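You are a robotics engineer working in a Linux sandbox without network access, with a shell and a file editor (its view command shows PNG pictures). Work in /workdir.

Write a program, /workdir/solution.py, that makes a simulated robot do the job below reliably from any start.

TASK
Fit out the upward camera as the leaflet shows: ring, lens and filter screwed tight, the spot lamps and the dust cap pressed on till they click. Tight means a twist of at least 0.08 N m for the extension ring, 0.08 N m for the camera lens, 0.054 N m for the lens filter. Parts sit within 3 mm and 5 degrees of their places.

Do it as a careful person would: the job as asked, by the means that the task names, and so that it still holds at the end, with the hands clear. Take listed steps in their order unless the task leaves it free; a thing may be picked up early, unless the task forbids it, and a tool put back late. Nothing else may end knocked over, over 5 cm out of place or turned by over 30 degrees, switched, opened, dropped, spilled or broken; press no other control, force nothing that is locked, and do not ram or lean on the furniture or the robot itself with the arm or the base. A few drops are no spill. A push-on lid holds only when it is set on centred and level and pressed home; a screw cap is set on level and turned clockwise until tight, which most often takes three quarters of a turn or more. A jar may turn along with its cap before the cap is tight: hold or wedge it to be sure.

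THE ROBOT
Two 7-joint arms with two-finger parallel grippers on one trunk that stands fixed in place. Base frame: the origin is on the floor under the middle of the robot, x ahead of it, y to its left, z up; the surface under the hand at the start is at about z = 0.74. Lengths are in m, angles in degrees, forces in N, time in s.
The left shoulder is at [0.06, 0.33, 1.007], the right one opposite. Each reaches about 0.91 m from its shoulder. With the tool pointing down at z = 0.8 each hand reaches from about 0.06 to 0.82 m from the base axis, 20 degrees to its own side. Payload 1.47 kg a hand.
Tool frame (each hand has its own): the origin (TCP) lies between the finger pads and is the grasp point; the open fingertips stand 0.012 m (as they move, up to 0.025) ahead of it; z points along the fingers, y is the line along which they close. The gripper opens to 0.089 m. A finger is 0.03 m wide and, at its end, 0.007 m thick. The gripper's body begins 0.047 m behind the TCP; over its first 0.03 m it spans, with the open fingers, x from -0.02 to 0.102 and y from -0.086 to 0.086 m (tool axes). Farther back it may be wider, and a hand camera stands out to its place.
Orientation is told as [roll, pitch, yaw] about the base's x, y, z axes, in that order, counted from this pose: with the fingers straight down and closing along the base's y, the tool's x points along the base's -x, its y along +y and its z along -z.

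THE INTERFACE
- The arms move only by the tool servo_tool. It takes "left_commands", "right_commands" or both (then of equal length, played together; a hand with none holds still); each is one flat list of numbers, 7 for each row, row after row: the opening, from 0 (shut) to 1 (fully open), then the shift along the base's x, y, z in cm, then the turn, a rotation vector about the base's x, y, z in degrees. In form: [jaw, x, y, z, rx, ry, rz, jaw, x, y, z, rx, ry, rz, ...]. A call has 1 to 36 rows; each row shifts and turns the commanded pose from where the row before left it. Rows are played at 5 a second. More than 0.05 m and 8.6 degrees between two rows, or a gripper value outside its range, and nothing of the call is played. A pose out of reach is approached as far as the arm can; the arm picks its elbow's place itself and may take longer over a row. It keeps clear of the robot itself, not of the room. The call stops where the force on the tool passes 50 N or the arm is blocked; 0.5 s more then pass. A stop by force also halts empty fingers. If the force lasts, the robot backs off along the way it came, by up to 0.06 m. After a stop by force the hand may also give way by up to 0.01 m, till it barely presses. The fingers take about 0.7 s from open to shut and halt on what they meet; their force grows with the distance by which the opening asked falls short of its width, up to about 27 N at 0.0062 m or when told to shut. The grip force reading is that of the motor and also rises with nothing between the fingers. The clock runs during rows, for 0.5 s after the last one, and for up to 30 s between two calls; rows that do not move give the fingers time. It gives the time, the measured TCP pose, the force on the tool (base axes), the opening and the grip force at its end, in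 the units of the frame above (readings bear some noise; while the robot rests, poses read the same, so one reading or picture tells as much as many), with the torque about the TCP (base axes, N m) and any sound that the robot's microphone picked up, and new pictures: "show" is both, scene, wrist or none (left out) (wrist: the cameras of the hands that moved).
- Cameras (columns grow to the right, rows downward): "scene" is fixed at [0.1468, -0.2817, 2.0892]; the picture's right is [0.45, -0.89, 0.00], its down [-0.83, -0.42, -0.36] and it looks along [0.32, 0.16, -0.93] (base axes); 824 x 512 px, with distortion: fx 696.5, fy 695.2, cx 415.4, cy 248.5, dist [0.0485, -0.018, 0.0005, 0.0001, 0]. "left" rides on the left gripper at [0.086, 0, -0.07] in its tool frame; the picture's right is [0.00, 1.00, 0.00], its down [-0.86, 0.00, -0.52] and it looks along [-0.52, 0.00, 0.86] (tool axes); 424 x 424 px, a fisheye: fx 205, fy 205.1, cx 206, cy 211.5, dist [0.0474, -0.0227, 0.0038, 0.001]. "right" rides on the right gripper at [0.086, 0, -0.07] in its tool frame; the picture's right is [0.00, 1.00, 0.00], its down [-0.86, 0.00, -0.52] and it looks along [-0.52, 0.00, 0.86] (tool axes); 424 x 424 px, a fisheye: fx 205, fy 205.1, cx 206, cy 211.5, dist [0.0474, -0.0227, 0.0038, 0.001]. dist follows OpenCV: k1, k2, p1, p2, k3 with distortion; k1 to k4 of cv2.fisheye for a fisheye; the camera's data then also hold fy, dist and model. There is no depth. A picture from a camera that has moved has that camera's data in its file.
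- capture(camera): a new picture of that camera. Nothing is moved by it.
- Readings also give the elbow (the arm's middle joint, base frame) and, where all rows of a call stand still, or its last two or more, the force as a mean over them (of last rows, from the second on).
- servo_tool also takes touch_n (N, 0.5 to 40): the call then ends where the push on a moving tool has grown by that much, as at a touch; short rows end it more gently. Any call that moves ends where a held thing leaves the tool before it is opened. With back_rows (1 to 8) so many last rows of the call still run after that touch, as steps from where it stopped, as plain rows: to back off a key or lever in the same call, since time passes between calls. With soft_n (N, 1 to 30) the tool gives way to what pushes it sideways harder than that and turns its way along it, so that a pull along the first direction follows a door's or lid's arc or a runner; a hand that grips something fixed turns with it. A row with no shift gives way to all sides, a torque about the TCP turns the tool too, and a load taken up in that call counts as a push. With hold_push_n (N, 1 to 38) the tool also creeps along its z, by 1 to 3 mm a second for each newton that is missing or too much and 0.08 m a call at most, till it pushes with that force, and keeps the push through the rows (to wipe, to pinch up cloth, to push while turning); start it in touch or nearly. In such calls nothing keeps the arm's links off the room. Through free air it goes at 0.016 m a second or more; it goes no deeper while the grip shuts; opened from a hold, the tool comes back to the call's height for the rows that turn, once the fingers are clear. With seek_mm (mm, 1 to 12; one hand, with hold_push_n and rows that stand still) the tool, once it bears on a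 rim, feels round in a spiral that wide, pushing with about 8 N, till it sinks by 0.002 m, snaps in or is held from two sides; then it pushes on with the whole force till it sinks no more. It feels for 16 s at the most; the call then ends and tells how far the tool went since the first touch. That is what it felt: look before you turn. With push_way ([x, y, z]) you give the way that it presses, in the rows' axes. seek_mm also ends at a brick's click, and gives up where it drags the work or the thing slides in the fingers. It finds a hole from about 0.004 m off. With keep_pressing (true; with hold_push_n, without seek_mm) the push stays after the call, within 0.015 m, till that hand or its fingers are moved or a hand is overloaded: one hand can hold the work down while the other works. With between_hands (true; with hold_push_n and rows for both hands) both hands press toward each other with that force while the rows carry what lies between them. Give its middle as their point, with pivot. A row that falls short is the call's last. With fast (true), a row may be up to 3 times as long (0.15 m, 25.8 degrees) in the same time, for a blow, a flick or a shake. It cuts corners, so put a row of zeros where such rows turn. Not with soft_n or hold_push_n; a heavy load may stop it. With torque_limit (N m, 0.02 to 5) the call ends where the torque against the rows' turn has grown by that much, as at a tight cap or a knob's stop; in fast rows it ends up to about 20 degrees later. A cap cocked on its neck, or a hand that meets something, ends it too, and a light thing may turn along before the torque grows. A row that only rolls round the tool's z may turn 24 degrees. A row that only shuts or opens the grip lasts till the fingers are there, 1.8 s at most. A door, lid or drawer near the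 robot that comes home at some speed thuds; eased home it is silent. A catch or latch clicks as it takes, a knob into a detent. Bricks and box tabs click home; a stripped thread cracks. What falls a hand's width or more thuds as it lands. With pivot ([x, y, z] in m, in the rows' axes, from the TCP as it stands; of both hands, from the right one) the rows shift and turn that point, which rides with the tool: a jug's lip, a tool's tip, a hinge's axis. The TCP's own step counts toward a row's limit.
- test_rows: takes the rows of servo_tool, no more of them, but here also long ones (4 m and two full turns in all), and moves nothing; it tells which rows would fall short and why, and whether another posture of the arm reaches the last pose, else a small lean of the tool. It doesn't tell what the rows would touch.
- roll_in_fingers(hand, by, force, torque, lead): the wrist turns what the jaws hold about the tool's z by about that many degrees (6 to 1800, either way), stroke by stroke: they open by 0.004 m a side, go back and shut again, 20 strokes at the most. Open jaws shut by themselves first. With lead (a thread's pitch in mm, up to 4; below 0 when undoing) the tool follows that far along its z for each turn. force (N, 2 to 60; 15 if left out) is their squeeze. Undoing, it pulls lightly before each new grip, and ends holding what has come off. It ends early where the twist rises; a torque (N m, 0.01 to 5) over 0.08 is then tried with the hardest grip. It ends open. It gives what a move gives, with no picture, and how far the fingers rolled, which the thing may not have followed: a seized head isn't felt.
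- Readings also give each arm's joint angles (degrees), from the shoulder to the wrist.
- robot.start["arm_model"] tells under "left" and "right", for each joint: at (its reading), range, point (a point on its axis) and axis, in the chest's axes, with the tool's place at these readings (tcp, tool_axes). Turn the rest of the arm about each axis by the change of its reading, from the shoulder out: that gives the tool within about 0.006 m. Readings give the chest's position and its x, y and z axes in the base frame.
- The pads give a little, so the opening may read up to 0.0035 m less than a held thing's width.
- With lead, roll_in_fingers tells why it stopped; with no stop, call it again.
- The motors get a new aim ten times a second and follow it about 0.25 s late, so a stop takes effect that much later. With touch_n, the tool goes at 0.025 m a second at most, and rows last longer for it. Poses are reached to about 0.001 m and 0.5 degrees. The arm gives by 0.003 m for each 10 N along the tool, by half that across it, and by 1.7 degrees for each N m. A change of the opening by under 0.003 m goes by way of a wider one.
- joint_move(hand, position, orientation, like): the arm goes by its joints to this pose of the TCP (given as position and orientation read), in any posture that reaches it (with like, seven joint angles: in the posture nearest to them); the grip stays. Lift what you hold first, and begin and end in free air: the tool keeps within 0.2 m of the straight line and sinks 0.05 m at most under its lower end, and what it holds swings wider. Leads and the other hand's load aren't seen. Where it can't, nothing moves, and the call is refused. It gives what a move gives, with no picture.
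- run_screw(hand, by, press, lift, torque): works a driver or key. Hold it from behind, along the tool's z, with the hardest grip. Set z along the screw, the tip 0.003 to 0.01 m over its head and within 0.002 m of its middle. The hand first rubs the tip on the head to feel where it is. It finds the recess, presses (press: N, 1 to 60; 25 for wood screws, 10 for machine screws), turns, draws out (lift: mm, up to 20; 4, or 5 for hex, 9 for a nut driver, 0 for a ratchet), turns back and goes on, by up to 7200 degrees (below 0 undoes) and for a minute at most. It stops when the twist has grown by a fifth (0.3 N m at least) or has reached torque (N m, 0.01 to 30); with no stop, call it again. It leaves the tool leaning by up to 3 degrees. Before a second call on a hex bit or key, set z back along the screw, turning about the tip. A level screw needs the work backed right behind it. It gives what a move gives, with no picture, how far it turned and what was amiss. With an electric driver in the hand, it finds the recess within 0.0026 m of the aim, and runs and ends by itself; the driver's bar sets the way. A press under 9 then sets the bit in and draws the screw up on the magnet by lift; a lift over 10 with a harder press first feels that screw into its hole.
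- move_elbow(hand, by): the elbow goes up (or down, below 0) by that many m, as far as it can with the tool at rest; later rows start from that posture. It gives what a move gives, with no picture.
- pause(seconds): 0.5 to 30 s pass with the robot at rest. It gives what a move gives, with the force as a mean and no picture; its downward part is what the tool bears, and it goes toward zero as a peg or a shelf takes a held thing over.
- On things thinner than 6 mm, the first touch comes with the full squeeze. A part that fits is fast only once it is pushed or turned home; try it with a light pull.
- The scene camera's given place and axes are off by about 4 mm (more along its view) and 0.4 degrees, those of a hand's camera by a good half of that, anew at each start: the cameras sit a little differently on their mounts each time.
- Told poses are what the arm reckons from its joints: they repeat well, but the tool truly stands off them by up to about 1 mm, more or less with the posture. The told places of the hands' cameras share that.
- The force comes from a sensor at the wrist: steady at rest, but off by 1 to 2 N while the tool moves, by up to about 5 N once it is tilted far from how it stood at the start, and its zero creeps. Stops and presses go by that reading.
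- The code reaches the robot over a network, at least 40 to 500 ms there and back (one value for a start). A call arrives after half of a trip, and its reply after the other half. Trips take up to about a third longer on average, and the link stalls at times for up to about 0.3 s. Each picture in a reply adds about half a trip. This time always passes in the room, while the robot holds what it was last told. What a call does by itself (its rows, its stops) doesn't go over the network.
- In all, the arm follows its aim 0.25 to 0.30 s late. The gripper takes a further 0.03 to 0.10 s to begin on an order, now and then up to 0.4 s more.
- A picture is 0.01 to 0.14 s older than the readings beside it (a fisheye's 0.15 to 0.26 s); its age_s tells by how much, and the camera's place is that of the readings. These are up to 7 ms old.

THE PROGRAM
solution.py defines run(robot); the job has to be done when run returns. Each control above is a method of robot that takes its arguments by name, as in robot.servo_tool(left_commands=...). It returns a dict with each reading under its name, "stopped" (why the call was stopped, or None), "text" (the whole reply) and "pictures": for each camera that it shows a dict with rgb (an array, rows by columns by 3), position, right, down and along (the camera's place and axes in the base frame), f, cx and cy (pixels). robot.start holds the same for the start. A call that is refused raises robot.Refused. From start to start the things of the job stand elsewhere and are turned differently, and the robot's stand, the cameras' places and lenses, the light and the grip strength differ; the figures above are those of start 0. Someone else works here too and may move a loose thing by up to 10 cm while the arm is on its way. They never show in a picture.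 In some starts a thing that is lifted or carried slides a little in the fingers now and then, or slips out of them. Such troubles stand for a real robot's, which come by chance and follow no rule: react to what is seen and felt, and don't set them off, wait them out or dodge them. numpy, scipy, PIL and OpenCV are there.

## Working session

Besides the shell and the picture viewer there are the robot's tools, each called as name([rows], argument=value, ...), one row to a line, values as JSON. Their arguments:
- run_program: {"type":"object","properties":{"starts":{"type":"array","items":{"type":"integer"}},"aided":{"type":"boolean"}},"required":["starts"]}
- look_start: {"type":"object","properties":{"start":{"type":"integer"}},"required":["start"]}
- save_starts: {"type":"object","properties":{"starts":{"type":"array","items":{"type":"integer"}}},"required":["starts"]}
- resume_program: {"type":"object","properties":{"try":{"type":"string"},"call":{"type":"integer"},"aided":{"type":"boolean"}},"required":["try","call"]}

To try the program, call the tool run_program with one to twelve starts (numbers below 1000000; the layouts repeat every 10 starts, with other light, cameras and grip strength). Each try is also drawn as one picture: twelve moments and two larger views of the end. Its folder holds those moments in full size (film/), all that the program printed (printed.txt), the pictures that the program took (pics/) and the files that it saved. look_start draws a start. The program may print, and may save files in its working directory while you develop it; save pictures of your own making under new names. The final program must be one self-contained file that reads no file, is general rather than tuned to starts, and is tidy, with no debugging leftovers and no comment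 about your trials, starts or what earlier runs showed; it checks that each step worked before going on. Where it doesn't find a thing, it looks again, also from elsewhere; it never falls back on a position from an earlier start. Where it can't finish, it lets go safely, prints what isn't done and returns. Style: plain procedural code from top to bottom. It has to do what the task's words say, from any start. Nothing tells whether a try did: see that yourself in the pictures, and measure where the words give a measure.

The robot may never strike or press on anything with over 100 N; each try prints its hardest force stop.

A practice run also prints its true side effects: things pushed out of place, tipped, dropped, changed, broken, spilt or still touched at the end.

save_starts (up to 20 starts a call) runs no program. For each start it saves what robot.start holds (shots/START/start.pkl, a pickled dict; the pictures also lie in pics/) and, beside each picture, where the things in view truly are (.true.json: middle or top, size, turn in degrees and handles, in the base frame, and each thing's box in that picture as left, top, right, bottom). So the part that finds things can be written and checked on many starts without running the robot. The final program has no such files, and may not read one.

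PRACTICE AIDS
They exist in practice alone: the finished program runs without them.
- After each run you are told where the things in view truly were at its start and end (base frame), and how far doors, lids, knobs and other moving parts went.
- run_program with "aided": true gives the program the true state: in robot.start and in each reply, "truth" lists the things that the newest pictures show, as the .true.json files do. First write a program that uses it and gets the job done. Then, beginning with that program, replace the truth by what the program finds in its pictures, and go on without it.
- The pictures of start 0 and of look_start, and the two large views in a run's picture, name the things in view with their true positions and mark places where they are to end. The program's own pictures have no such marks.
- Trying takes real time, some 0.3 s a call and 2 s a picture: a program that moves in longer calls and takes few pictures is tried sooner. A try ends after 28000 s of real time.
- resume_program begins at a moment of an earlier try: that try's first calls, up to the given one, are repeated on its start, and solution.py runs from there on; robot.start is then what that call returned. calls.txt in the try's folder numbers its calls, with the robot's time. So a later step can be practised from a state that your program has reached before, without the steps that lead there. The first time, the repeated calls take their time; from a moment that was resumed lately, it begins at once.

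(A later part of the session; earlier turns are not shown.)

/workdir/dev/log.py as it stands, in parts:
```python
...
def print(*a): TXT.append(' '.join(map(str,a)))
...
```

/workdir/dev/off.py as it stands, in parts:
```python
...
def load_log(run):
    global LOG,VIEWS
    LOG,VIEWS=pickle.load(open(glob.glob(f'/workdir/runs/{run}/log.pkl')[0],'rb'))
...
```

```bash
cd /workdir; cat src/60_steps.py; cat dev/log.py dev/off.py dev/sh.py dev/ed.py dev/mk.py dev/r3.py
```

```text
# ---------------------------------------------------------------- handling a part

def held_pose(job):
    return tool_pose(job["hand"]) @ job["part"]["hold"]


def rise(robot, hand, height, **options):
    return servo(robot, hand, shift(z=height) @ targets[hand], **options)


def check_grip(job):
    kind = job["part"]["kind"]
    if not -0.0045 < readings[job["hand"] + "_grip_width"] - PARTS[kind]["width"] < 0.002:
        raise RuntimeError(f"the {kind} is not held as it should be")


def pick_up(robot, job):
    """Grips a part, checking on the way down that it is still there, and lifts it."""
    part, hand = job["part"], job["hand"]
    part["pose"] = job["source"]
    make_way(robot, hand)
    servo(robot, hand, width=PARTS[part["kind"]]["width"] + GAP)
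    travel(robot, hand, shift(z=HOVER) @ part["pose"] @ job["grip"])
    for height in (0.03, 0):
        if fit(part, [look(robot, hand)], ON_TABLE) < 0.45:
            raise RuntimeError(f"the {part['kind']} is not where it was seen")
        glide(robot, hand, shift(z=height) @ part["pose"] @ job["grip"], pace=0.005, touch_n=6)
    glide(robot, hand, None, width=0)
    check_grip(job)
    job["source"], part["hold"] = part["pose"], inv(job["grip"])
    things[:] = [thing for thing in things if thing is not part]
    glide(robot, hand, shift(z=HOVER) @ targets[hand], pace=0.01)
    check_grip(job)


def measure_hold(job, view):
    """Finds how the part sits in the fingers: as it was gripped, unless the view shows that it has slid."""
    part = job["part"]
    pads = view["tool"] @ shift(z=0.015)
    kept, slid = (dict(part, pose=held_pose(job)) for _ in range(2))
    as_kept = fit(kept, [view], [0.0003, 0.0001, 0.0003, 0.05, 0.3, 0.1], pads)
    as_slid = fit(slid, [view], [0.002, 0.0002, 0.003, 0.1, 4, 0.2], pads, reach=16)
    if max(as_kept, as_slid) < 0.4:
        raise RuntimeError(f"the {part['kind']} has shifted too far in the fingers")
    part["pose"] = (slid if as_slid > as_kept + 0.12 else kept)["pose"]
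    part["hold"] = inv(view["tool"]) @ part["pose"]


def measure_seat(job, view):
    """Corrects the seat, and all that is mounted, to where this hand sees it from here."""
    host = (known("frame", fixed=True) or known("base"))[0]
    before = host["pose"]
    things.append(job["part"])
    agreement = fit(host, [view], [0.0008, 0.0008, 0.0005, 0.03, 0.03, 0.3])
    things.pop()
    change, host["pose"] = host["pose"] @ inv(before), before
    if agreement > 0.4:
        job["seat"] = change @ job["seat"]
        for thing in things:
            if thing["fixed"]:
                thing["pose"] = change @ thing["pose"]


def line_up(robot, job, height):
    """Measures the held part and its seat in one view and brings the part to a height over the seat."""
    view = look(robot, job["hand"])
    check_grip(job)
    measure_hold(job, view)
    if job["mounting"]:
        measure_seat(job, view)
    glide(robot, job["hand"], shift(z=height) @ job["seat"] @ inv(job["part"]["hold"]), pace=0.004, touch_n=6)


def height_over_seat(job):
    return held_pose(job)[2, 3] - job["seat"][2, 3]


def press_down(robot, job, force):
    """Lowers the held part till it clicks or bears the force; tells whether it clicked."""
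    hand = job["hand"]
    resting = readings[hand + "_ft_force"][2]
    for _ in range(30):
        push = readings[hand + "_ft_force"][2] - resting
        if push > force or height_over_seat(job) < -0.003:
            break
        if push < 1 and height_over_seat(job) > 0.004:
            reply = rise(robot, hand, -height_over_seat(job), pace=0.001, touch_n=5)
        else: reply=None
        if not reply or 'heard' not in reply['text']:
            reply = rise(robot, hand, -0.002, pace=0.001)
        print('  press',np.round((held_pose(job)-job['seat'])[:3,3]*1000,1),readings[hand+'_ft_force'],[l for l in reply['text'].split('\n') if 'heard' in l])
        if "snap" in reply["text"]:
            return True
        check_grip(job)
    return False


def twist_on(job):
    """The torque about the seat's axis with which the part resists being screwed on."""
    hand = job["hand"]
    arm = tool_pose(hand)[:3, 3] - job["seat"][:3, 3]
    return readings[hand + "_torque"][2] + np.cross(arm, readings[hand + "_ft_force"])[2]


def turn_part(robot, job, start, angle, **options):
    """Turns the hand about the seat's axis to an angle clockwise from start, following the thread."""
    axis = shift(*(start @ job["part"]["hold"])[:3, 3])
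    goal = shift(z=-PITCH * angle / 360 - 0.002 * (angle > 0)) @ axis @ turn("z", -angle) @ inv(axis) @ start
    reply = servo(robot, job["hand"], goal, pivot=(axis - targets[job["hand"]])[:3, 3].tolist(), **options)
    return reply, Rotation.from_matrix((start @ inv(tool_pose(job["hand"])))[:3, :3]).as_rotvec(degrees=True)[2]


def screw_tight(robot, job):
    """Turns the part clockwise, stroke by stroke, till it comes up hard against its shoulder."""
    hand, kind = job["hand"], job["part"]["kind"]
    start, turned = shift(z=(tool_pose(hand) - targets[hand])[2, 3]) @ targets[hand], 0
    for _ in range(18):
        slack = twist_on(job)
        reply, angle = turn_part(robot, job, start, STROKE, torque_limit=0.15)
        if reply['stopped'] or turned<50: print('  stroke',round(turned+angle),'%.3f %.3f'%(slack,twist_on(job)),readings[hand+'_ft_force'],bool(reply['stopped']))
        if reply["stopped"]:
            for goal in angle + np.arange(2, 24, 2):
                _, angle = turn_part(robot, job, start, goal)
                print('    step',round(turned+angle),'%.3f'%twist_on(job),readings[hand+'_ft_force'])
                if twist_on(job) - slack > 0.2:
                    return
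        turned += angle
        start = shift(z=-PITCH * angle / 360) @ start
        glide(robot, hand, None, width=PARTS[kind]["width"] + GAP)
        turn_part(robot, job, start, 0)
        glide(robot, hand, None, width=0)
        check_grip(job)
    raise RuntimeError(f"the {kind} does not come tight")


def let_go(robot, job):
    part, hand = job["part"], job["hand"]
    servo(robot, hand, width=PARTS[part["kind"]]["width"] + GAP)
    part.pop("hold", None)
    rise(robot, hand, job["hover"], pace=0.01)


def carry_out(robot, job):
    """Takes a part to its seat, makes it fast there as its kind needs, and checks that it stays."""
    part, hand, kind = job["part"], job["hand"], job["part"]["kind"]
    print(kind, job['hand'], job['lean'], job['mounting'], readings['t'])
    pick_up(robot, job)
    travel(robot, hand, shift(z=job["hover"]) @ job["seat"] @ job["grip"], part)
    for height in (0.012, 0.004):
        line_up(robot, job, PARTS[kind]["entry"] + height)
    if not job["mounting"]:
        rise(robot, hand, -height_over_seat(job) - 0.003, pace=0.001, touch_n=2.5)
    elif kind in SCREWED:
        press_down(robot, job, 2)
        screw_tight(robot, job)
    elif kind == "frame":
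        press_down(robot, job, 6)
        if height_over_seat(job) > 0.003:
            raise RuntimeError("the frame does not go down on its pins")
    elif not press_down(robot, job, 12 if kind == "lamp" else 24):
        raise RuntimeError(f"the {kind} did not click")
    let_go(robot, job)
    things.append(dict(part, pose=job["seat"], fixed=job["mounting"]))
    fit(things[-1], [look(robot, hand)], [0.001, 0.001, 0.002, 1, 1, 1])
    things[-1]["pose"] = job["seat"]


def back_out(robot, job):
    """After a mishap, puts what is still held back where it came from and lifts the hand clear."""
    hand = job["hand"]
    if "hold" in job["part"]:
        try:
            check_grip(job)
            glide(robot, hand, shift(z=job["hover"]) @ targets[hand], pace=0.005, touch_n=8)
            over = shift(z=0.03) @ job["source"] @ inv(job["part"]["hold"])
            travel(robot, hand, over, job["part"])
            rise(robot, hand, -0.035, pace=0.002, touch_n=3)
        except RuntimeError as trouble:
            print(trouble)
    let_go(robot, job)


def run(robot):
    wake(robot)
    find_base(robot)
    survey(robot)
    for kind in PARTS:
        troubles = 0
        while free_seats(kind):
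            job = None
            try:
                job = next_job(kind)
                carry_out(robot, job)
            except RuntimeError as trouble:
                print('TROUBLE', trouble)
                if job:
                    back_out(robot, job)
                if troubles > 1: return
                survey(robot, troubles)
                troubles += 1
    for hand in SIDE:
        park(robot, hand)

# ---- development logging
import pickle, time, copy, traceback
np.set_printoptions(precision=4,suppress=True,linewidth=170)
LOG=[]; VIEWS=[]
def _th(): return [dict(t) for t in things]
def look(robot, hand):
    note(robot.pause(seconds=0.5))
    r=robot.capture(camera=hand); v=make_view(hand, r["pictures"][hand]); v['id']=len(VIEWS)
    p=dict(r['pictures'][hand]); p['rgb']=cv2.imencode('.png',p['rgb'])[1]
    VIEWS.append((hand,{k:x for k,x in readings.items() if k not in('pictures','text','truth')},p,r.get('truth')))
    return v
_fit=fit; _find=find_things; QUIET=[0]
def fit(thing,views,*a,**k):
    if QUIET[0]: return _fit(thing,views,*a,**k)
    e=dict(what='fit',thing=dict(thing),others=[dict(t) for t in things if t is not thing],views=[v['id'] for v in views],mounts=dict(mounts),a=a,k=k); p0=thing['pose']
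    q=_fit(thing,views,*a,**k); e['q']=q; e['pose']=thing['pose']; LOG.append(e)
    print('  fit#%d t%.0f %s %s q%.2f d'%(len(LOG)-1,readings['t'],views[0]['hand'][0],thing['kind'],q),np.round((thing['pose']-p0)[:3,3]*1000,1),np.round(Rotation.from_matrix((thing['pose']@inv(p0))[:3,:3]).as_rotvec(degrees=True),1))
    return q
def find_things(views,*a):
    LOG.append(dict(what='find',things=_th(),views=[v['id'] for v in views],mounts=dict(mounts))); QUIET[0]=1
    try: r=_find(views,*a)
    finally: QUIET[0]=0
    print('  find#%d t%.0f n%d'%(len(LOG)-1,readings['t'],len(views)),' '.join('%s%s(%.3f,%.3f)%.1f'%(t['kind'],'~' if t['pose'][2,2]<.3 else '',*middle_of(t)[:2],t.get('score',0)) for t in things if not t['fixed'] and t['kind'] not in('stand',)))
    return r
_run=run; _print=print; TXT=[]
def print(*a): TXT.append(' '.join(map(str,a)))
def run(robot):
    t0=time.process_time()
    try: _run(robot)
    except Exception: print(traceback.format_exc())
    pickle.dump((LOG,VIEWS),open('log.pkl','wb')); print('END t',readings['t'],'cpu %.0f'%(time.process_time()-t0)); open('log.txt','w').write('\n'.join(TXT)+'\n')
    _print('\n'.join(l[:160] for l in TXT if l.startswith(('TROUBLE','Traceback','END','Not done'))))
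import glob,pickle,time,sys
for f in sorted(glob.glob('/workdir/src/*.py')): exec(compile(open(f).read(),f,'exec'))
np.set_printoptions(precision=4,suppress=True,linewidth=170)
def told_mount(h,c):
    T=np.eye(4); T[:3]=np.c_[c['right'],c['down'],c['along'],c['position']]; T[:3,:3]=Rotation.from_matrix(T[:3,:3]).as_matrix(); return inv(tool_pose(h))@T
def load_survey(s):
    V=pickle.load(open(f'/workdir/runs/010_start{s}/survey.pkl','rb')); T={}; views=[]; things.clear()
    for v in V:
        for t in v[3]: T[(t['name'],tuple(np.round(t['centre'][:2],2)))]=t
        if v[0]=='scene': continue
        readings.update(v[1]); mounts[v[0]]=told_mount(v[0],v[2]); views.append(make_view(v[0],v[2]))
    return views,list(T.values())
def draw(view,ths,sc=3,gamma=0.75):
    i=cv2.resize((255*(view['rgb'][:,:,::-1]/255)**gamma).astype(np.uint8),None,fx=sc,fy=sc,interpolation=cv2.INTER_CUBIC)
    for t in ths:
        P,f,n,c=match_edges(view,t,[o for o in ths if o is not t],2); a=pixels(view,apply(inv(camera_pose(view))@t['pose'],P))
        for x,y,k in zip(a,f,c): cv2.circle(i,tuple(np.round((x+.5)*sc-.5).astype(int).tolist()),1,(0,255,0) if abs(y)<.9 and k>4 else (0,0,255),-1)
    return i
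def load_log(run):
    global LOG,VIEWS
    LOG,VIEWS=pickle.load(open(glob.glob(f'/workdir/runs/{run}/log.pkl')[0],'rb'))
def get_view(i):
    h,r,p,tr=VIEWS[i]; readings.update(r); v=make_view(h,dict(p,rgb=cv2.imdecode(p['rgb'],1))); v['truth']=tr; v['id']=i; return v
def restore(i):
    e=LOG[i]; mounts.update(e['mounts']); things[:]=[dict(t) for t in e.get('others',e.get('things'))]
    return e,[get_view(k) for k in e['views']]
def crop(view,t,size=400,half=None,dots=True):
    c=pixels(view,apply(inv(camera_pose(view))@t['pose'],skin(SOLIDS[t['kind']],.01))); m=(c.max(0)+c.min(0))/2; half=half or (c.max(0)-c.min(0)).max()/2+10; sc=size/2/half
    i=cv2.warpAffine((255*(view['rgb'][:,:,::-1]/255)**.7).astype(np.uint8),np.array([[sc,0,size/2-sc*m[0]],[0,sc,size/2-sc*m[1]]]),(size,size),flags=cv2.INTER_CUBIC)
    if dots:
        P,n,st=edge_profiles(view,t,[o for o in things if o is not t],2); f,k=nearest_edges(st,2); a=pixels(view,apply(inv(camera_pose(view))@t['pose'],P))
        for x,y,k in zip(a,f,k): cv2.circle(i,tuple(np.round((x-m)*sc+size/2).astype(int).tolist()),1,(0,255,0) if abs(y)<.9 and k>4 else (0,0,255),-1)
    return i
def tile(ims,cols,out='/workdir/v/a.png'):
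    ims=ims+[0*ims[0]]*(-len(ims)%cols); cv2.imwrite(out,np.vstack([np.hstack(ims[i:i+cols]) for i in range(0,len(ims),cols)]))
exec(open('dev/off.py').read())
# usage: sh.py size cols run:i,j,k ...
ims=[]
for a in sys.argv[3:]:
    run,ids=a.split(':'); load_log(run)
    for i in ids.split(','):
        e,vs=restore(int(i)); im=crop(vs[0],dict(e['thing'],pose=e['pose']),int(sys.argv[1])); cv2.putText(im,run[-7:]+'#'+i,(3,14),0,.5,(255,0,255),1); ims.append(im)
tile(ims,int(sys.argv[2]))
def ed(f,*pairs):
    import glob
    f=glob.glob('/workdir/src/%s*'%f)[0]; s=open(f).read()
    for a,b in zip(pairs[::2],pairs[1::2]):
        if isinstance(a,tuple):
            i=s.index(a[0]); j=s.index(a[1],i+1) if a[1] else len(s); s=s[:i]+b+s[j:]
        else:
            assert s.count(a)==1,(s.count(a),a); s=s.replace(a,b)
    open(f,'w').write(s)
# usage: mk.py run logindex devrun.py  -> solution.py that starts from that logged state
import sys,glob,pickle,base64
LOG,V=pickle.load(open(glob.glob(f'/workdir/runs/{sys.argv[1]}/log.pkl')[0],'rb')); e=LOG[int(sys.argv[2])]
th=e['things'] if e['what']=='find' else e['others']+[e['thing']]
src=''.join(open(f).read() for f in sorted(glob.glob('/workdir/src/*.py')))
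src+='''
def resume(robot):
    import pickle,base64
    th,m=pickle.loads(base64.b64decode(%r)); things[:]=th; mounts.update(m); note(robot.start)
    for h in SIDE: targets[h]=tool_pose(h); jaws[h]=min(1,readings[h+'_grip_width']/0.089) if readings[h+'_finger_force']<10 else 0
'''%base64.b64encode(pickle.dumps((th,e['mounts'])))
open('/workdir/solution.py','w').write(src+open(sys.argv[3]).read()+open('/workdir/dev/log.py').read())
def wake(robot): resume(robot)
def find_base(robot): pass
_survey=survey; _n=[0]
def survey(robot,*a):
    _n[0]+=1
    if _n[0]>1: _survey(robot,*a)
```

```bash
cd /workdir; cat src/*.py dev/log.py > solution.py; ls runs | tail -8; ls v | head -50
```

```text
010_start29
010_start31
011_start1
012_start4
013_start4
014_start4
015_start4
016_start4
a.png
b.png
m0.png
m1.png
m2.png
o1.txt
o2.txt
things20.pkl
things21.pkl
things22.pkl
things23.pkl
things24.pkl
things25.pkl
things26.pkl
things27.pkl
things28.pkl
things29.pkl
```

View /workdir/start0/pics/000_scene.png

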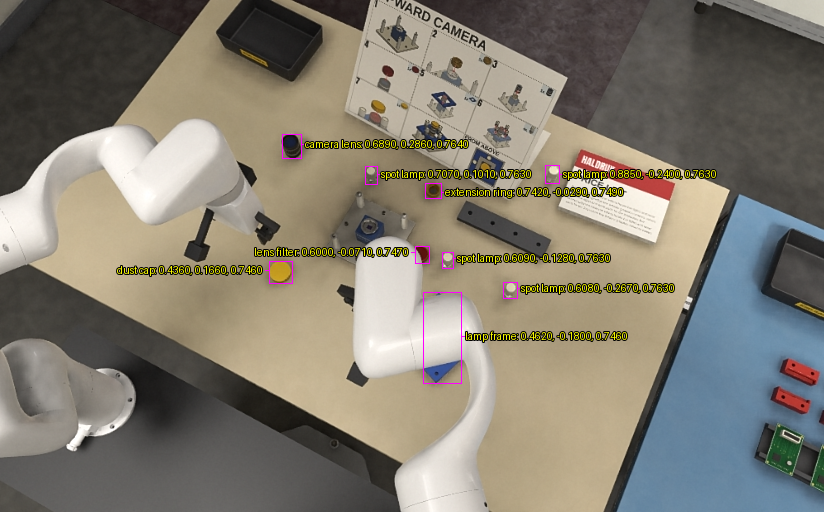

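run_program(starts=[0,1,2,3,5,6,7,8,9,14], aided=true)

```text
start 0: the program ran to its end; ended at 852 s after 497 calls; force stops 0; side effects: none; picture: runs/017_start0/film.png
truly, at the start (base frame, m): lamp frame middle [0.462, -0.18, 0.746], turned -20.0 degrees; extension ring middle [0.742, -0.029, 0.749], turned -44.0 degrees; camera lens middle [0.689, 0.286, 0.764], turned 95.0 degrees; lens filter middle [0.6, -0.071, 0.747], turned -26.0 degrees; spot lamp middle [0.707, 0.101, 0.763], turned -127.0 degrees; spot lamp middle [0.609, -0.128, 0.763], turned -30.0 degrees; spot lamp middle [0.608, -0.267, 0.763], turned 162.0 degrees; spot lamp middle [0.885, -0.24, 0.763], turned -51.0 degrees; dust cap middle [0.436, 0.166, 0.746], turned 111.0 degrees
truly, at the end (base frame, m): lamp frame middle [0.59, 0.04, 0.808], turned 0.0 degrees; extension ring middle [0.59, 0.04, 0.807], turned 1.0 degrees; camera lens middle [0.59, 0.04, 0.836], turned 110.0 degrees; spot lamp middle [0.642, 0.04, 0.829], turned -127.0 degrees; spot lamp middle [0.538, 0.04, 0.829], turned -30.0 degrees; spot lamp middle [0.59, 0.092, 0.829], turned -123.0 degrees; spot lamp middle [0.59, -0.012, 0.829], turned 9.0 degrees; dust cap middle [0.59, 0.04, 0.873], turned 112.0 degrees
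END t 852.4 cpu 88

start 1: the program ran to its end; ended at 878 s after 516 calls; force stops 0; side effects: none; picture: runs/017_start1/film.png
truly, at the start (base frame, m): lamp frame middle [0.705, 0.318, 0.746], turned 9.0 degrees; extension ring middle [0.711, -0.209, 0.749], turned 107.0 degrees; camera lens middle [0.635, -0.242, 0.764], turned 127.0 degrees; lens filter middle [0.566, 0.009, 0.747], turned 143.0 degrees; spot lamp middle [0.693, -0.105, 0.763], turned -86.0 degrees; spot lamp middle [0.713, 0.13, 0.763], turned -51.0 degrees; spot lamp middle [0.68, 0.191, 0.763], turned 77.0 degrees; spot lamp middle [0.561, 0.112, 0.763], turned 54.0 degrees; dust cap middle [0.726, -0.39, 0.746], turned -1.0 degrees; leaflet middle [0.416, -0.018, 0.873], turned 88.0 degrees; lamp holder middle [0.57, 0.25, 0.748], turned 90.0 degrees; black antistatic tote middle [0.39, -0.42, 0.767], turned 87.0 degrees; price list book middle [0.39, 0.43, 0.748], turned 94.0 degrees
truly, at the end (base frame, m): lamp frame middle [0.71, 0.01, 0.808], turned 0.0 degrees; extension ring middle [0.71, 0.01, 0.807], turned 162.0 degrees; camera lens middle [0.71, 0.01, 0.836], turned -173.0 degrees; lens filter middle [0.71, 0.01, 0.865], turned 143.0 degrees; spot lamp middle [0.762, 0.01, 0.829], turned -101.0 degrees; spot lamp middle [0.71, 0.062, 0.829], turned -111.0 degrees; spot lamp middle [0.658, 0.01, 0.829], turned 78.0 degrees; spot lamp middle [0.71, -0.042, 0.829], turned 99.0 degrees; dust cap middle [0.71, 0.01, 0.873], turned 26.0 degrees; leaflet middle [0.416, -0.018, 0.873], turned 88.0 degrees; lamp holder middle [0.57, 0.25, 0.748], turned 90.0 degrees; price list book middle [0.39, 0.43, 0.748], turned 94.0 degrees
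TROUBLE the ring is not where it was seen
Traceback (most recent call last):
  File "solution.py", line 1068, in run
    try: _run(robot)
         ~~~~^^^^^^^
  File "solution.py", line 1038, in run
END t 877.5 cpu 104

start 2: the program ran to its end; ended at 993 s after 495 calls; force stops 0; side effects: none; picture: runs/017_start2/film.png
truly, at the start (base frame, m): lamp frame middle [0.616, -0.308, 0.746], turned -178.0 degrees; extension ring middle [0.679, 0.122, 0.749], turned 92.0 degrees; camera lens middle [0.673, 0.264, 0.764], turned 58.0 degrees; lens filter middle [0.62, 0.132, 0.747], turned -74.0 degrees; spot lamp middle [0.749, 0.067, 0.763], turned 153.0 degrees; spot lamp middle [0.714, -0.271, 0.763], turned -116.0 degrees; spot lamp middle [0.669, -0.118, 0.763], turned -92.0 degrees; spot lamp middle [0.807, -0.031, 0.763], turned -147.0 degrees; dust cap middle [0.753, 0.138, 0.746], turned -49.0 degrees
truly, at the end (base frame, m): lamp frame middle [0.64, -0.01, 0.808], turned 180.0 degrees; extension ring middle [0.64, -0.01, 0.807], turned 122.0 degrees; camera lens middle [0.64, -0.01, 0.836], turned 72.0 degrees; spot lamp middle [0.692, -0.01, 0.829], turned 153.0 degrees; spot lamp middle [0.588, -0.01, 0.829], turned -102.0 degrees; spot lamp middle [0.64, 0.042, 0.829], turned -77.0 degrees; spot lamp middle [0.64, -0.062, 0.829], turned -72.0 degrees; dust cap middle [0.64, -0.01, 0.873], turned -65.0 degrees
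END t 992.9 cpu 87

start 3: the program ran to its end; ended at 817 s after 460 calls; force stops 0; side effects: uc spot1 is still touched; picture: runs/017_start3/film.png
truly, at the start (base frame, m): lamp frame middle [0.48, -0.533, 0.746], turned -7.0 degrees; extension ring middle [0.449, -0.404, 0.749], turned -88.0 degrees; camera lens middle [0.55, -0.088, 0.764], turned -67.0 degrees; lens filter middle [0.694, -0.358, 0.747], turned 56.0 degrees; spot lamp middle [0.583, -0.678, 0.763], turned 119.0 degrees; spot lamp middle [0.696, -0.665, 0.751], turned -86.0 degrees; spot lamp middle [0.65, -0.519, 0.751], turned -75.0 degrees; spot lamp middle [0.665, -0.728, 0.763], turned -107.0 degrees; dust cap middle [0.687, -0.048, 0.746], turned 109.0 degrees
truly, at the end (base frame, m): lamp frame middle [0.59, -0.36, 0.808], turned 0.0 degrees; extension ring middle [0.59, -0.36, 0.807], turned -52.0 degrees; camera lens middle [0.59, -0.36, 0.836], turned -52.0 degrees; lens filter middle [0.59, -0.36, 0.865], turned 105.0 degrees; spot lamp middle [0.642, -0.36, 0.829], turned 150.0 degrees; spot lamp middle [0.696, -0.665, 0.8], turned -88.0 degrees; spot lamp middle [0.65, -0.519, 0.751], turned -75.0 degrees; spot lamp middle [0.538, -0.36, 0.829], turned -77.0 degrees; dust cap middle [0.687, -0.048, 0.746], turned 109.0 degrees; lamp holder middle [0.744, -0.567, 0.748], turned -87.0 degrees; price list book middle [0.91, -0.78, 0.748], turned -86.0 degrees; leaflet middle [0.908, -0.412, 0.873], turned -92.0 degrees
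TROUBLE the right hand was stopped: stopped in row 6 (right hand): the held thing left the tool; the commanded pose is now the measured one
Traceback (most recent call last):
  File "solution.py", line 1068, in run
    try: _run(robot)
         ~~~~^^^^^^^
  File "solution.py", line 1029, in run
END t 816.3 cpu 106

start 5: the program ran to its end; ended at 899 s after 520 calls; force stops 0; side effects: none; picture: runs/017_start5/film.png
truly, at the start (base frame, m): lamp frame middle [0.511, -0.122, 0.746], turned 175.0 degrees; extension ring middle [0.719, 0.168, 0.749], turned 71.0 degrees; camera lens middle [0.642, 0.181, 0.764], turned 113.0 degrees; lens filter middle [0.519, 0.162, 0.747], turned 153.0 degrees; spot lamp middle [0.541, 0.027, 0.771], turned 154.0 degrees; spot lamp middle [0.753, -0.018, 0.763], turned 105.0 degrees; spot lamp middle [0.635, -0.212, 0.751], turned -84.0 degrees; spot lamp middle [0.656, -0.282, 0.763], turned 53.0 degrees; dust cap middle [0.388, 0.166, 0.746], turned 168.0 degrees; lamp holder middle [0.682, -0.144, 0.748], turned -84.0 degrees
truly, at the end (base frame, m): lamp frame middle [0.59, 0.04, 0.808], turned -180.0 degrees; extension ring middle [0.59, 0.04, 0.807], turned 99.0 degrees; camera lens middle [0.59, 0.04, 0.836], turned 143.0 degrees; spot lamp middle [0.642, 0.04, 0.829], turned -132.0 degrees; spot lamp middle [0.59, 0.092, 0.829], turned 165.0 degrees; spot lamp middle [0.59, -0.012, 0.829], turned -68.0 degrees; spot lamp middle [0.538, 0.04, 0.829], turned 68.0 degrees; dust cap middle [0.59, 0.04, 0.873], turned 168.0 degrees
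END t 898.5 cpu 102

start 6: the program ran to its end; ended at 872 s after 469 calls; force stops 0; side effects: uc spot0 is still touched; picture: runs/017_start6/film.png
truly, at the start (base frame, m): lamp frame middle [0.486, -0.167, 0.746], turned 63.0 degrees; extension ring middle [0.598, 0.342, 0.749], turned -15.0 degrees; camera lens middle [0.67, 0.308, 0.764], turned 7.0 degrees; lens filter middle [0.712, 0.218, 0.747], turned -122.0 degrees; spot lamp middle [0.757, -0.159, 0.751], turned -106.0 degrees; spot lamp middle [0.724, -0.047, 0.763], turned 62.0 degrees; spot lamp middle [0.629, -0.326, 0.763], turned -143.0 degrees; spot lamp middle [0.7, 0.088, 0.763], turned -127.0 degrees; dust cap middle [0.565, 0.164, 0.746], turned 159.0 degrees; lamp holder middle [0.701, -0.167, 0.748], turned -92.0 degrees
truly, at the end (base frame, m): lamp frame middle [0.59, 0.04, 0.808], turned 90.0 degrees; extension ring middle [0.59, 0.04, 0.807], turned 0.0 degrees; camera lens middle [0.59, 0.04, 0.836], turned 22.0 degrees; lens filter middle [0.59, 0.04, 0.865], turned -92.0 degrees; spot lamp middle [0.406, 0.05, 0.8], turned 88.0 degrees; spot lamp middle [0.59, 0.092, 0.829], turned 107.0 degrees; spot lamp middle [0.538, 0.04, 0.829], turned -128.0 degrees; spot lamp middle [0.642, 0.04, 0.829], turned -128.0 degrees; dust cap middle [0.565, 0.164, 0.746], turned 159.0 degrees; lamp holder middle [0.701, -0.167, 0.748], turned -92.0 degrees
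Traceback (most recent call last):
  File "solution.py", line 1068, in run
    try: _run(robot)
         ~~~~^^^^^^^
  File "solution.py", line 1029, in run
END t 871.6 cpu 94

start 7: the program ran to its end; ended at 666 s after 350 calls; force stops 0; side effects: uc frame is still touched; picture: runs/017_start7/film.png
truly, at the start (base frame, m): lamp frame middle [0.504, -0.218, 0.746], turned 2.0 degrees; extension ring middle [0.657, 0.181, 0.749], turned -65.0 degrees; camera lens middle [0.6, 0.256, 0.764], turned -18.0 degrees; lens filter middle [0.728, 0.028, 0.747], turned -118.0 degrees; spot lamp middle [0.492, 0.12, 0.763], turned -47.0 degrees; spot lamp middle [0.676, -0.319, 0.763], turned 178.0 degrees; spot lamp middle [0.661, -0.089, 0.763], turned -124.0 degrees; spot lamp middle [0.649, -0.189, 0.763], turned -100.0 degrees; dust cap middle [0.441, 0.056, 0.746], turned 98.0 degrees; lamp holder middle [0.73, -0.2, 0.748], turned -90.0 degrees
truly, at the end (base frame, m): lamp frame middle [0.504, -0.218, 0.795], turned 2.0 degrees; extension ring middle [0.59, 0.04, 0.807], turned -35.0 degrees; camera lens middle [0.59, 0.04, 0.836], turned 11.0 degrees; lens filter middle [0.59, 0.04, 0.865], turned -73.0 degrees; spot lamp middle [0.464, 0.108, 0.751], turned -59.0 degrees; spot lamp middle [0.676, -0.319, 0.763], turned 178.0 degrees; spot lamp middle [0.661, -0.089, 0.763], turned -124.0 degrees; spot lamp middle [0.649, -0.189, 0.763], turned -100.0 degrees; dust cap middle [0.441, 0.056, 0.746], turned 98.0 degrees; lamp holder middle [0.73, -0.2, 0.748], turned -90.0 degrees; price list book middle [0.91, -0.38, 0.748], turned -86.0 degrees
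Traceback (most recent call last):
  File "solution.py", line 1068, in run
    try: _run(robot)
         ~~~~^^^^^^^
  File "solution.py", line 1029, in run
END t 665.7 cpu 72

start 8: the program ran to its end; ended at 944 s after 493 calls; force stops 0; side effects: none; picture: runs/017_start8/film.png
truly, at the start (base frame, m): lamp frame middle [0.538, -0.253, 0.746], turned -74.0 degrees; extension ring middle [0.68, 0.13, 0.749], turned 88.0 degrees; camera lens middle [0.641, 0.201, 0.764], turned 170.0 degrees; lens filter middle [0.721, 0.061, 0.747], turned 176.0 degrees; spot lamp middle [0.732, 0.177, 0.763], turned 144.0 degrees; spot lamp middle [0.581, -0.088, 0.763], turned -14.0 degrees; spot lamp middle [0.662, -0.129, 0.763], turned 157.0 degrees; spot lamp middle [0.516, -0.092, 0.763], turned -114.0 degrees; dust cap middle [0.529, 0.227, 0.746], turned 43.0 degrees; lamp holder middle [0.73, -0.2, 0.748], turned -90.0 degrees
truly, at the end (base frame, m): lamp frame middle [0.59, 0.04, 0.808], turned -90.0 degrees; extension ring middle [0.59, 0.04, 0.807], turned 88.0 degrees; camera lens middle [0.59, 0.04, 0.836], turned -160.0 degrees; spot lamp middle [0.59, -0.012, 0.829], turned 114.0 degrees; spot lamp middle [0.538, 0.04, 0.829], turned 15.0 degrees; spot lamp middle [0.59, 0.092, 0.829], turned -143.0 degrees; spot lamp middle [0.642, 0.04, 0.829], turned -84.0 degrees; dust cap middle [0.59, 0.04, 0.873], turned 28.0 degrees
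END t 944.3 cpu 93

start 9: the program ran to its end; ended at 951 s after 565 calls; force stops 0; side effects: none; picture: runs/017_start9/film.png
truly, at the start (base frame, m): lamp frame middle [0.403, -0.221, 0.746], turned 95.0 degrees; extension ring middle [0.648, 0.277, 0.749], turned -149.0 degrees; camera lens middle [0.668, 0.058, 0.764], turned 133.0 degrees; lens filter middle [0.742, 0.125, 0.747], turned -178.0 degrees; spot lamp middle [0.686, -0.161, 0.763], turned 87.0 degrees; spot lamp middle [0.761, -0.437, 0.763], turned -24.0 degrees; spot lamp middle [0.638, -0.271, 0.763], turned -54.0 degrees; spot lamp middle [0.664, -0.053, 0.763], turned 36.0 degrees; dust cap middle [0.547, 0.171, 0.746], turned 54.0 degrees
truly, at the end (base frame, m): lamp frame middle [0.59, -0.06, 0.808], turned 90.0 degrees; extension ring middle [0.59, -0.06, 0.807], turned -134.0 degrees; camera lens middle [0.59, -0.06, 0.836], turned 178.0 degrees; lens filter middle [0.59, -0.06, 0.865], turned -149.0 degrees; spot lamp middle [0.642, -0.06, 0.829], turned 87.0 degrees; spot lamp middle [0.59, -0.112, 0.829], turned 66.0 degrees; spot lamp middle [0.59, -0.008, 0.829], turned 21.0 degrees; spot lamp middle [0.538, -0.06, 0.829], turned 6.0 degrees; dust cap middle [0.59, -0.06, 0.873], turned 39.0 degrees
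TROUBLE the filter is not where it was seen
END t 951.0 cpu 115

start 14: the program ran to its end; ended at 869 s after 500 calls; force stops 0; side effects: none; picture: runs/017_start14/film.png
truly, at the start (base frame, m): lamp frame middle [0.539, -0.153, 0.746], turned -102.0 degrees; extension ring middle [0.637, 0.336, 0.749], turned 177.0 degrees; camera lens middle [0.62, 0.267, 0.764], turned -138.0 degrees; lens filter middle [0.757, 0.268, 0.747], turned 36.0 degrees; spot lamp middle [0.753, 0.084, 0.763], turned 41.0 degrees; spot lamp middle [0.715, 0.187, 0.763], turned 76.0 degrees; spot lamp middle [0.724, -0.2, 0.763], turned -95.0 degrees; spot lamp middle [0.713, -0.02, 0.763], turned 35.0 degrees; dust cap middle [0.543, 0.19, 0.746], turned -126.0 degrees; lamp holder middle [0.78, -0.15, 0.748], turned -90.0 degrees
truly, at the end (base frame, m): lamp frame middle [0.64, 0.09, 0.808], turned -90.0 degrees; extension ring middle [0.64, 0.09, 0.807], turned -156.0 degrees; camera lens middle [0.64, 0.09, 0.836], turned -123.0 degrees; spot lamp middle [0.64, 0.142, 0.829], turned -34.0 degrees; spot lamp middle [0.692, 0.09, 0.829], turned 46.0 degrees; spot lamp middle [0.588, 0.09, 0.829], turned -95.0 degrees; spot lamp middle [0.64, 0.038, 0.829], turned -10.0 degrees; dust cap middle [0.64, 0.09, 0.873], turned -66.0 degrees
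END t 868.9 cpu 92
```

```bash
cd /workdir; for s in 1 3 6 7; do echo "== $s"; tail -32 runs/017_start$s/log.txt | grep -v '^ *[~^]*$' | cut -c1-170; done
```

```text
== 1
  fit#82 t859 r cap q0.82 d [-0.3 -0.3 -0.4] [ 1.4 -2.5  0. ]
  fit#83 t859 r frame q0.95 d [ 0.6  0.1 -0. ] [0. 0. 0.]
  fit#84 t863 r cap q0.80 d [ 0.1  0.  -0.3] [ 0. -0.  0.]
  fit#85 t863 r cap q0.87 d [-0.3 -0.3 -0.9] [ 1.4 -2.5  0. ]
  fit#86 t863 r frame q0.96 d [-0.   0.2  0.1] [0. 0. 0.]
  press [-0.1  0.1  1.4] [0.1, -0.8, 2.8] []
  press [-0.   0.2  1.4] [-0.8, -1.2, 5.0] []
  press [0.1 0.3 1.3] [-2.0, -1.8, 7.2] []
  press [0.1 0.4 1.1] [-3.2, -2.5, 9.3] []
  press [-0.2  0.4 -0. ] [-5.8, -2.9, 11.7] ['heard: snap']
  fit#87 t878 r cap q0.96 d [ 0.1 -0.1  0.5] [-0.   0.2  0. ]
Traceback (most recent call last):
  File "solution.py", line 1068, in run
    try: _run(robot)
  File "solution.py", line 1038, in run
    park(robot, hand)
  File "solution.py", line 620, in park
    travel(robot, hand, pose)
  File "solution.py", line 610, in travel
    reply = note(robot.joint_move(hand=hand, position=pose[:3, 3].tolist(), orientation=orientation.tolist(), like=angles.tolist()))
Refused: it found no way there; nothing moved
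END t 877.5 cpu 104
== 3
  fit#55 t780 r lamp q0.71 d [ 0.9  0.  -0.7] [-0.  -1.1  0. ]
  fit#56 t780 r frame q0.90 d [ 0.1  0.  -0.1] [ 0.   0.  -0.1]
  fit#57 t784 r lamp q0.62 d [ 0.1  0.1 -0. ] [-0.  -0.1 -0. ]
  fit#58 t784 r lamp q0.64 d [ 0.2  0.2 -0.8] [-0.  -0.8 -0. ]
  fit#59 t784 r frame q0.87 d [ 0.2 -0.1 -0. ] [-0.  0.  0.]
  press [0.3 0.2 4.1] [-0.5, -0.7, -0.2] []
  press [-0.1 -0.1 -0.1] [-2.0, -1.2, 2.4] ['heard: snap']
  fit#60 t796 r lamp q0.76 d [0.2 0.3 0.1] [ 0.6  0.1 -0. ]
lamp right -45 True 796.1
  fit#61 t808 r lamp q0.70 d [0.3 0.2 0. ] [ 0.  -0.   0.1]
  fit#62 t811 r lamp q0.66 d [-0.  -0.1  0. ] [ 0.  -0.  -1.3]
Traceback (most recent call last):
  File "solution.py", line 1068, in run
    try: _run(robot)
  File "solution.py", line 1029, in run
    carry_out(robot, job)
  File "solution.py", line 984, in carry_out
    travel(robot, hand, shift(z=job["hover"]) @ job["seat"] @ job["grip"], part)
  File "solution.py", line 610, in travel
    reply = note(robot.joint_move(hand=hand, position=pose[:3, 3].tolist(), orientation=orientation.tolist(), like=angles.tolist()))
Refused: it found no way there; nothing moved
END t 816.3 cpu 106
== 6
lamp right 100 False 812.0
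  fit#67 t821 r lamp q0.57 d [-0.8 -0.6 -0.1] [-0.  -0.   2.7]
  fit#68 t824 r lamp q0.58 d [-0.3 -0.3 -0.1] [0.  0.  1.1]
  fit#69 t839 r lamp q0.59 d [-0.4  0.  -0.2] [-0.  -0.1 -0. ]
  fit#70 t839 r lamp q0.68 d [-0.3 -0.   0.2] [-0.  -1.4 -0. ]
  fit#71 t842 r lamp q0.60 d [-0.1 -0.  -0. ] [ 0.  -0.1  0. ]
  fit#72 t842 r lamp q0.62 d [ 0.3 -0.  -0.3] [-0.  -0.9  0. ]
  fit#73 t852 r lamp q0.71 d [ 0.  -0.1 -0. ] [0.  0.3 0. ]
lamp right 55 True 852.1
  fit#74 t863 r lamp q0.53 d [ 0.8 -0.5 -0. ] [ 0.   0.  -1.3]
  fit#75 t866 r lamp q0.66 d [ 0.1  0.1 -0. ] [0.  0.  0.1]
Traceback (most recent call last):
  File "solution.py", line 1068, in run
    try: _run(robot)
  File "solution.py", line 1029, in run
    carry_out(robot, job)
  File "solution.py", line 984, in carry_out
    travel(robot, hand, shift(z=job["hover"]) @ job["seat"] @ job["grip"], part)
  File "solution.py", line 610, in travel
    reply = note(robot.joint_move(hand=hand, position=pose[:3, 3].tolist(), orientation=orientation.tolist(), like=angles.tolist()))
Refused: it found no way there; nothing moved
END t 871.6 cpu 94
== 7
  fit#27 t532 l filter q0.81 d [-0.1  0.   0.1] [-0.  0. -0.]
  fit#28 t532 l filter q0.78 d [0.1 0.1 0.3] [ 0.1 -0.4 -0. ]
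  fit#29 t532 l base q0.77 d [0.1 0.1 0.2] [ 0.  0. -0.]
  press [ 0.1 -0.1  2.3] [-0.9, 1.8, 3.6] []
  stroke 90 -0.016 -0.011 [-0.9, 2.2, 3.8] False
  stroke 1081 -0.020 -0.087 [1.2, 0.3, 0.7] True
    step 1082 0.264 [-2.9, 1.9, 6.9]
  fit#30 t640 l filter q0.71 d [-0.1  0.1 -0.6] [-0.5 -0.2  0. ]
frame right 30 True 640.3
  fit#31 t657 r frame q0.93 d [-0.1  0.3  0.1] [-0.  0.  0.]
  fit#32 t660 r frame q0.95 d [-0.  -0.3  0.2] [-0.  0.  0.]
Traceback (most recent call last):
  File "solution.py", line 1068, in run
    try: _run(robot)
  File "solution.py", line 1029, in run
    carry_out(robot, job)
  File "solution.py", line 984, in carry_out
    travel(robot, hand, shift(z=job["hover"]) @ job["seat"] @ job["grip"], part)
  File "solution.py", line 610, in travel
    reply = note(robot.joint_move(hand=hand, position=pose[:3, 3].tolist(), orientation=orientation.tolist(), like=angles.tolist()))
Refused: it found no way there; nothing moved
END t 665.7 cpu 72
```

```bash
cd /workdir; for s in 0 1 2 3 5 6 7 8 9 14; do echo "== $s"; grep -E '^(ring|lens|filter|frame|lamp|cap|TROUBLE)' runs/017_start$s/log.txt | tr '\n' ';'; echo; done; cat runs/017_start7/log.txt | head -70 | cut -c1-260
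```

```text
== 0
ring right 10 True 192.0;lens left 0 True 347.3;filter left 0 True 478.9;frame left 30 True 614.1;lamp left 0 True 655.9;lamp right 0 True 694.8;lamp right 0 True 736.9;lamp right 40 True 771.6;cap left 0 True 807.2;
== 1
ring right 10 True 160.9;TROUBLE the ring is not where it was seen;ring right 10 True 232.3;lens right 20 True 383.3;filter right 20 True 513.7;frame left 30 True 647.6;lamp left 0 True 693.1;lamp left 10 True 732.4;lamp right 10 True 767.8;lamp right 20 True 807.3;cap right 10 True 841.0;
== 2
ring left 0 True 230.5;lens left 0 True 408.9;filter left 0 True 553.3;frame right 30 True 699.4;lamp right 0 True 751.1;lamp right 0 True 800.0;lamp left 10 True 849.3;lamp right 30 True 897.1;cap left 10 True 942.4;
== 3
ring right 0 True 181.3;lens right 0 True 336.2;filter right 0 True 468.6;TROUBLE the right hand was stopped: stopped in row 6 (right hand): the held thing left the tool; the commanded pose is now the measured one;filter right 0 True 525.5;frame right 30 True 674.0;lamp right 0 True 713.4;lamp right 10 True 755.8;lamp right -45 True 796.1;
== 5
ring left 0 True 192.8;lens left 0 True 343.9;filter left 0 True 478.7;lamp right 20 False 611.5;frame left 30 True 651.2;lamp left 0 True 695.1;lamp right 0 True 736.3;lamp right 20 True 778.9;lamp right -45 True 817.0;cap left 0 True 854.5;
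== 6
ring left 0 True 208.3;lens left 0 True 371.8;filter left 0 True 506.0;frame left 30 True 642.7;lamp left 0 True 687.3;lamp right 0 True 730.4;lamp right 10 True 772.6;lamp right 100 False 812.0;lamp right 55 True 852.1;
== 7
ring left 0 True 204.6;lens left 0 True 372.1;filter left 10 True 505.4;frame right 30 True 640.3;
== 8
ring left 0 True 218.9;lens left 0 True 390.4;filter left 0 True 534.6;frame right 30 True 675.3;lamp left 0 True 721.5;lamp left 0 True 773.6;lamp right 0 True 816.1;lamp left 0 True 859.5;cap left 0 True 898.9;
== 9
ring left 0 True 178.9;lens left 0 True 340.7;filter left 0 True 471.0;TROUBLE the filter is not where it was seen;filter left 0 True 527.4;lamp right 0 False 675.7;frame left 30 True 717.2;lamp right 0 True 761.1;lamp right 0 True 805.3;lamp right 0 True 843.3;lamp right 0 True 878.8;cap left 0 True 908.5;
== 14
ring left 0 True 196.1;lens left 0 True 352.9;filter left 0 True 483.1;frame left 30 True 614.9;lamp right 0 True 662.1;lamp left 0 True 705.0;lamp left 10 True 748.6;lamp left 10 True 784.2;cap left 0 True 820.6;
  find#0 t43 n8 leaflet(0.807,0.082)1.1 base(0.593,0.040)1.1 tote(0.918,0.472)1.2 book(0.914,-0.383)1.6 holder(0.733,-0.201)1.8 frame(0.506,-0.217)1.5 cap(0.445,0.057)1.6 filter(0.732,0.028)1.5 ring(0.660,0.181)1.5 lens(0.602,0.256)1.4 lamp(0.652,-0.189)1.5 la
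  fit#1 t107 l base q0.80 d [-3.1 -0.1 -0.2] [ 0.  -0.1  0.2]
  fit#2 t152 r base q0.79 d [ 0.  -0.6  0.1] [-0.1  0.  -0. ]
  find#3 t205 n12 leaflet(0.804,0.083)1.3 tote(0.915,0.472)1.2 book(0.910,-0.381)1.7 holder(0.730,-0.201)1.9 frame(0.504,-0.218)1.6 cap(0.441,0.056)1.8 filter(0.728,0.028)1.6 ring(0.657,0.181)1.6 lens(0.600,0.256)1.5 lamp(0.676,-0.319)1.6 lamp(0.661,-0.089)1.6
ring left 0 True 204.6
  fit#4 t239 l ring q0.85 d [-0.5  0.   0.1] [-0.  0.  0.]
  fit#5 t243 l ring q0.80 d [-0.  -0.1  0.1] [ 0.  0. -0.]
  fit#6 t253 l ring q0.83 d [-0.1 -0.  -0. ] [ 0.  -0.1  0. ]
  fit#7 t253 l ring q0.85 d [-0.5 -0.2 -0.7] [ 0.2 -0.7  0. ]
  fit#8 t253 l base q0.84 d [-0.   0.4  0.3] [-0.  0.  0.]
  fit#9 t257 l ring q0.83 d [-0.1 -0.  -0.1] [ 0. -0.  0.]
  fit#10 t257 l ring q0.86 d [-0.8 -0.3 -1.1] [ 0. -0.  0.]
  fit#11 t257 l base q0.80 d [0.1 0.2 0. ] [-0.  0.  0.]
  press [-0.2 -0.3  2.6] [-2.1, -0.3, 3.9] []
  stroke 90 -0.010 0.010 [-2.2, 0.7, 3.9] False
  stroke 1087 -0.031 -0.040 [-1.5, 0.1, 0.7] True
    step 1089 0.291 [-6.7, 1.5, 7.4]
  fit#12 t372 l ring q0.82 d [-0.2 -0.  -0.2] [-0.4 -0.3 -0. ]
lens left 0 True 372.1
  fit#13 t378 l lens q0.92 d [-0.  -0.4  0. ] [ 0.  0. -0.]
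  fit#14 t381 l lens q0.95 d [-0.1  0.1  0. ] [-0.  0.  0.]
  fit#15 t390 l lens q0.76 d [-0.2 -0.1  0.1] [-0.   0.1  0. ]
  fit#16 t390 l lens q0.77 d [-0.6 -0.1  0. ] [-0.2  0.7  0. ]
  fit#17 t390 l base q0.78 d [-0.1  0.   0.3] [-0.   0.  -0.1]
  fit#18 t394 l lens q0.80 d [-0.1 -0.  -0. ] [-0.   0.1  0. ]
  fit#19 t394 l lens q0.78 d [-0.3 -0.1 -0.1] [-0.1  0.5  0. ]
  fit#20 t394 l base q0.78 d [ 0.  -0.1 -0.3] [-0.   0.   0.1]
  press [-0.4  0.   2.8] [-2.0, 1.4, 3.5] []
  stroke 90 -0.020 0.020 [-1.6, 1.3, 3.4] False
  stroke 1078 -0.019 -0.110 [0.7, 0.0, 0.3] True
    step 1079 0.299 [-2.8, 1.6, 6.6]
  fit#21 t505 l lens q0.90 d [-0.1  0.3  0.2] [0.3 0.2 0. ]
filter left 10 True 505.4
  fit#22 t512 l filter q0.89 d [-0.1  0.7 -0.1] [-0. -0. -0.]
  fit#23 t517 l filter q0.83 d [ 0.4 -0.5 -0.2] [-0.  0.  0.]
  fit#24 t527 l filter q0.74 d [-0.9 -0.2  0.5] [-0.   0.1 -0. ]
  fit#25 t527 l filter q0.77 d [-1.8 -0.4 -0.3] [ 0.1 -0.4 -0. ]
  fit#26 t527 l base q0.78 d [0.  0.2 0.1] [0.  0.  0.1]
  fit#27 t532 l filter q0.81 d [-0.1  0.   0.1] [-0.  0. -0.]
  fit#28 t532 l filter q0.78 d [0.1 0.1 0.3] [ 0.1 -0.4 -0. ]
  fit#29 t532 l base q0.77 d [0.1 0.1 0.2] [ 0.  0. -0.]
  press [ 0.1 -0.1  2.3] [-0.9, 1.8, 3.6] []
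  stroke 90 -0.016 -0.011 [-0.9, 2.2, 3.8] False
  stroke 1081 -0.020 -0.087 [1.2, 0.3, 0.7] True
    step 1082 0.264 [-2.9, 1.9, 6.9]
  fit#30 t640 l filter q0.71 d [-0.1  0.1 -0.6] [-0.5 -0.2  0. ]
frame right 30 True 640.3
  fit#31 t657 r frame q0.93 d [-0.1  0.3  0.1] [-0.  0.  0.]
  fit#32 t660 r frame q0.95 d [-0.  -0.3  0.2] [-0.  0.  0.]
Traceback (most recent call last):
  File "solution.py", line 1068, in run
    try: _run(robot)
         ~~~~^^^^^^^
  File "solution.py", line 1029, in run
    carry_out(robot, job)
    ~~~~~~~~~^^^^^^^^^^^^
  File "solution.py", line 984, in carry_out
    travel(robot, hand, shift(z=job["hover"]) @ job["seat"] @ job["grip"], part)
    ~~~~~~^^^^^^^^^^^^^^^^^^^^^^^^^^^^^^^^^^^^^^^^^^^^^^^^^^^^^^^^^^^^^^^^^^^^^^
  File "solution.py", line 610, in travel
    reply = note(robot.joint_move(hand=hand, position=pose[:3, 3].tolist(), orientation=orientation.tolist(), like=angles.tolist()))
                 ~~~~~~~~~~~~~~~~^^^^^^^^^^^^^^^^^^^^^^^^^^^^^^^^^^^^^^^^^^^^^^^^^^^^^^^^^^^^^^^^^^^^^^^^^^^^^^^^^^^^^^^^^^^^^^^^^^
Refused: it found no way there; nothing moved

END t 665.7 cpu 72
```

```bash
cd /workdir; cat > dev/tr.py <<'E'
exec(open('dev/off.py').read())
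# truth history of a run: prints when a thing shows at a new place
load_log(sys.argv[1]); seen=set()
for i,(h,r,p,tr) in enumerate(VIEWS):
    for t in tr or []:
        k=(t['name'],tuple(np.round(np.array(t['centre'])*500).astype(int)))
        if k not in seen and (len(sys.argv)<3 or sys.argv[2] in t['name']): seen.add(k); print(i,h,r['t'],t['name'],np.round(t['centre'],4),{k:v for k,v in t.items() if k not in('name','centre','box','size','camera')} if len(sys.argv)>3 else '')
E
python3 dev/tr.py 017_start7 spot 1; python3 dev/tr.py 017_start3 filter; python3 dev/tr.py 017_start9 filter;python3 dev/tr.py 017_start1 ring; for s in 1 3 6 7; do tail -3 runs/017_start$s/calls.txt | cut -c1-330; done
```

```text
0 left 13.3 spot lamp [0.492 0.12  0.763] {'yaw': -47.0, 'tilt': 0, 'foot_top_z': [0.74, 0.787]}
0 left 13.3 spot lamp [ 0.676 -0.319  0.763] {'yaw': 178.0, 'tilt': 0, 'foot_top_z': [0.74, 0.787]}
0 left 13.3 spot lamp [ 0.661 -0.089  0.763] {'yaw': -124.0, 'tilt': 0, 'foot_top_z': [0.74, 0.787]}
0 left 13.3 spot lamp [ 0.649 -0.189  0.763] {'yaw': -100.0, 'tilt': 0, 'foot_top_z': [0.74, 0.787]}
11 left 94.9 spot lamp [0.464 0.108 0.751] {'yaw': -59.0, 'tilt': 90, 'foot_top_z': [0.736, 0.766]}
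0 left 11.5 lens filter [ 0.694 -0.358  0.747] 
44 right 492.1 lens filter [ 0.697 -0.357  0.747] 
58 right 562.8 lens filter [ 0.59  -0.36   0.914] 
59 right 566.8 lens filter [ 0.591 -0.36   0.88 ] 
60 right 674.0 lens filter [ 0.59  -0.36   0.865] 
0 left 11.3 lens filter [0.742 0.125 0.747] 
42 left 476.7 lens filter [0.681 0.11  0.747] 
57 left 564.7 lens filter [ 0.59  -0.06   0.917] 
58 left 569.3 lens filter [ 0.591 -0.06   0.88 ] 
59 left 675.7 lens filter [ 0.59  -0.06   0.865] 
0 left 13.3 extension ring [ 0.711 -0.209  0.749] 
31 right 187.9 extension ring [ 0.641 -0.152  0.749] 
44 right 271.8 extension ring [0.71  0.01  0.857] 
45 right 275.7 extension ring [0.71  0.01  0.823] 
46 right 383.3 extension ring [0.71  0.01  0.807] 
513 876.4 s servo_tool
514 877.5 s pause
515 877.7 s capture
457 813.3 s servo_tool
458 814.4 s servo_tool
459 816.3 s servo_tool
466 868.4 s servo_tool
467 869.6 s servo_tool
468 871.6 s servo_tool
347 662.5 s servo_tool
348 663.8 s servo_tool
349 665.7 s servo_tool
```

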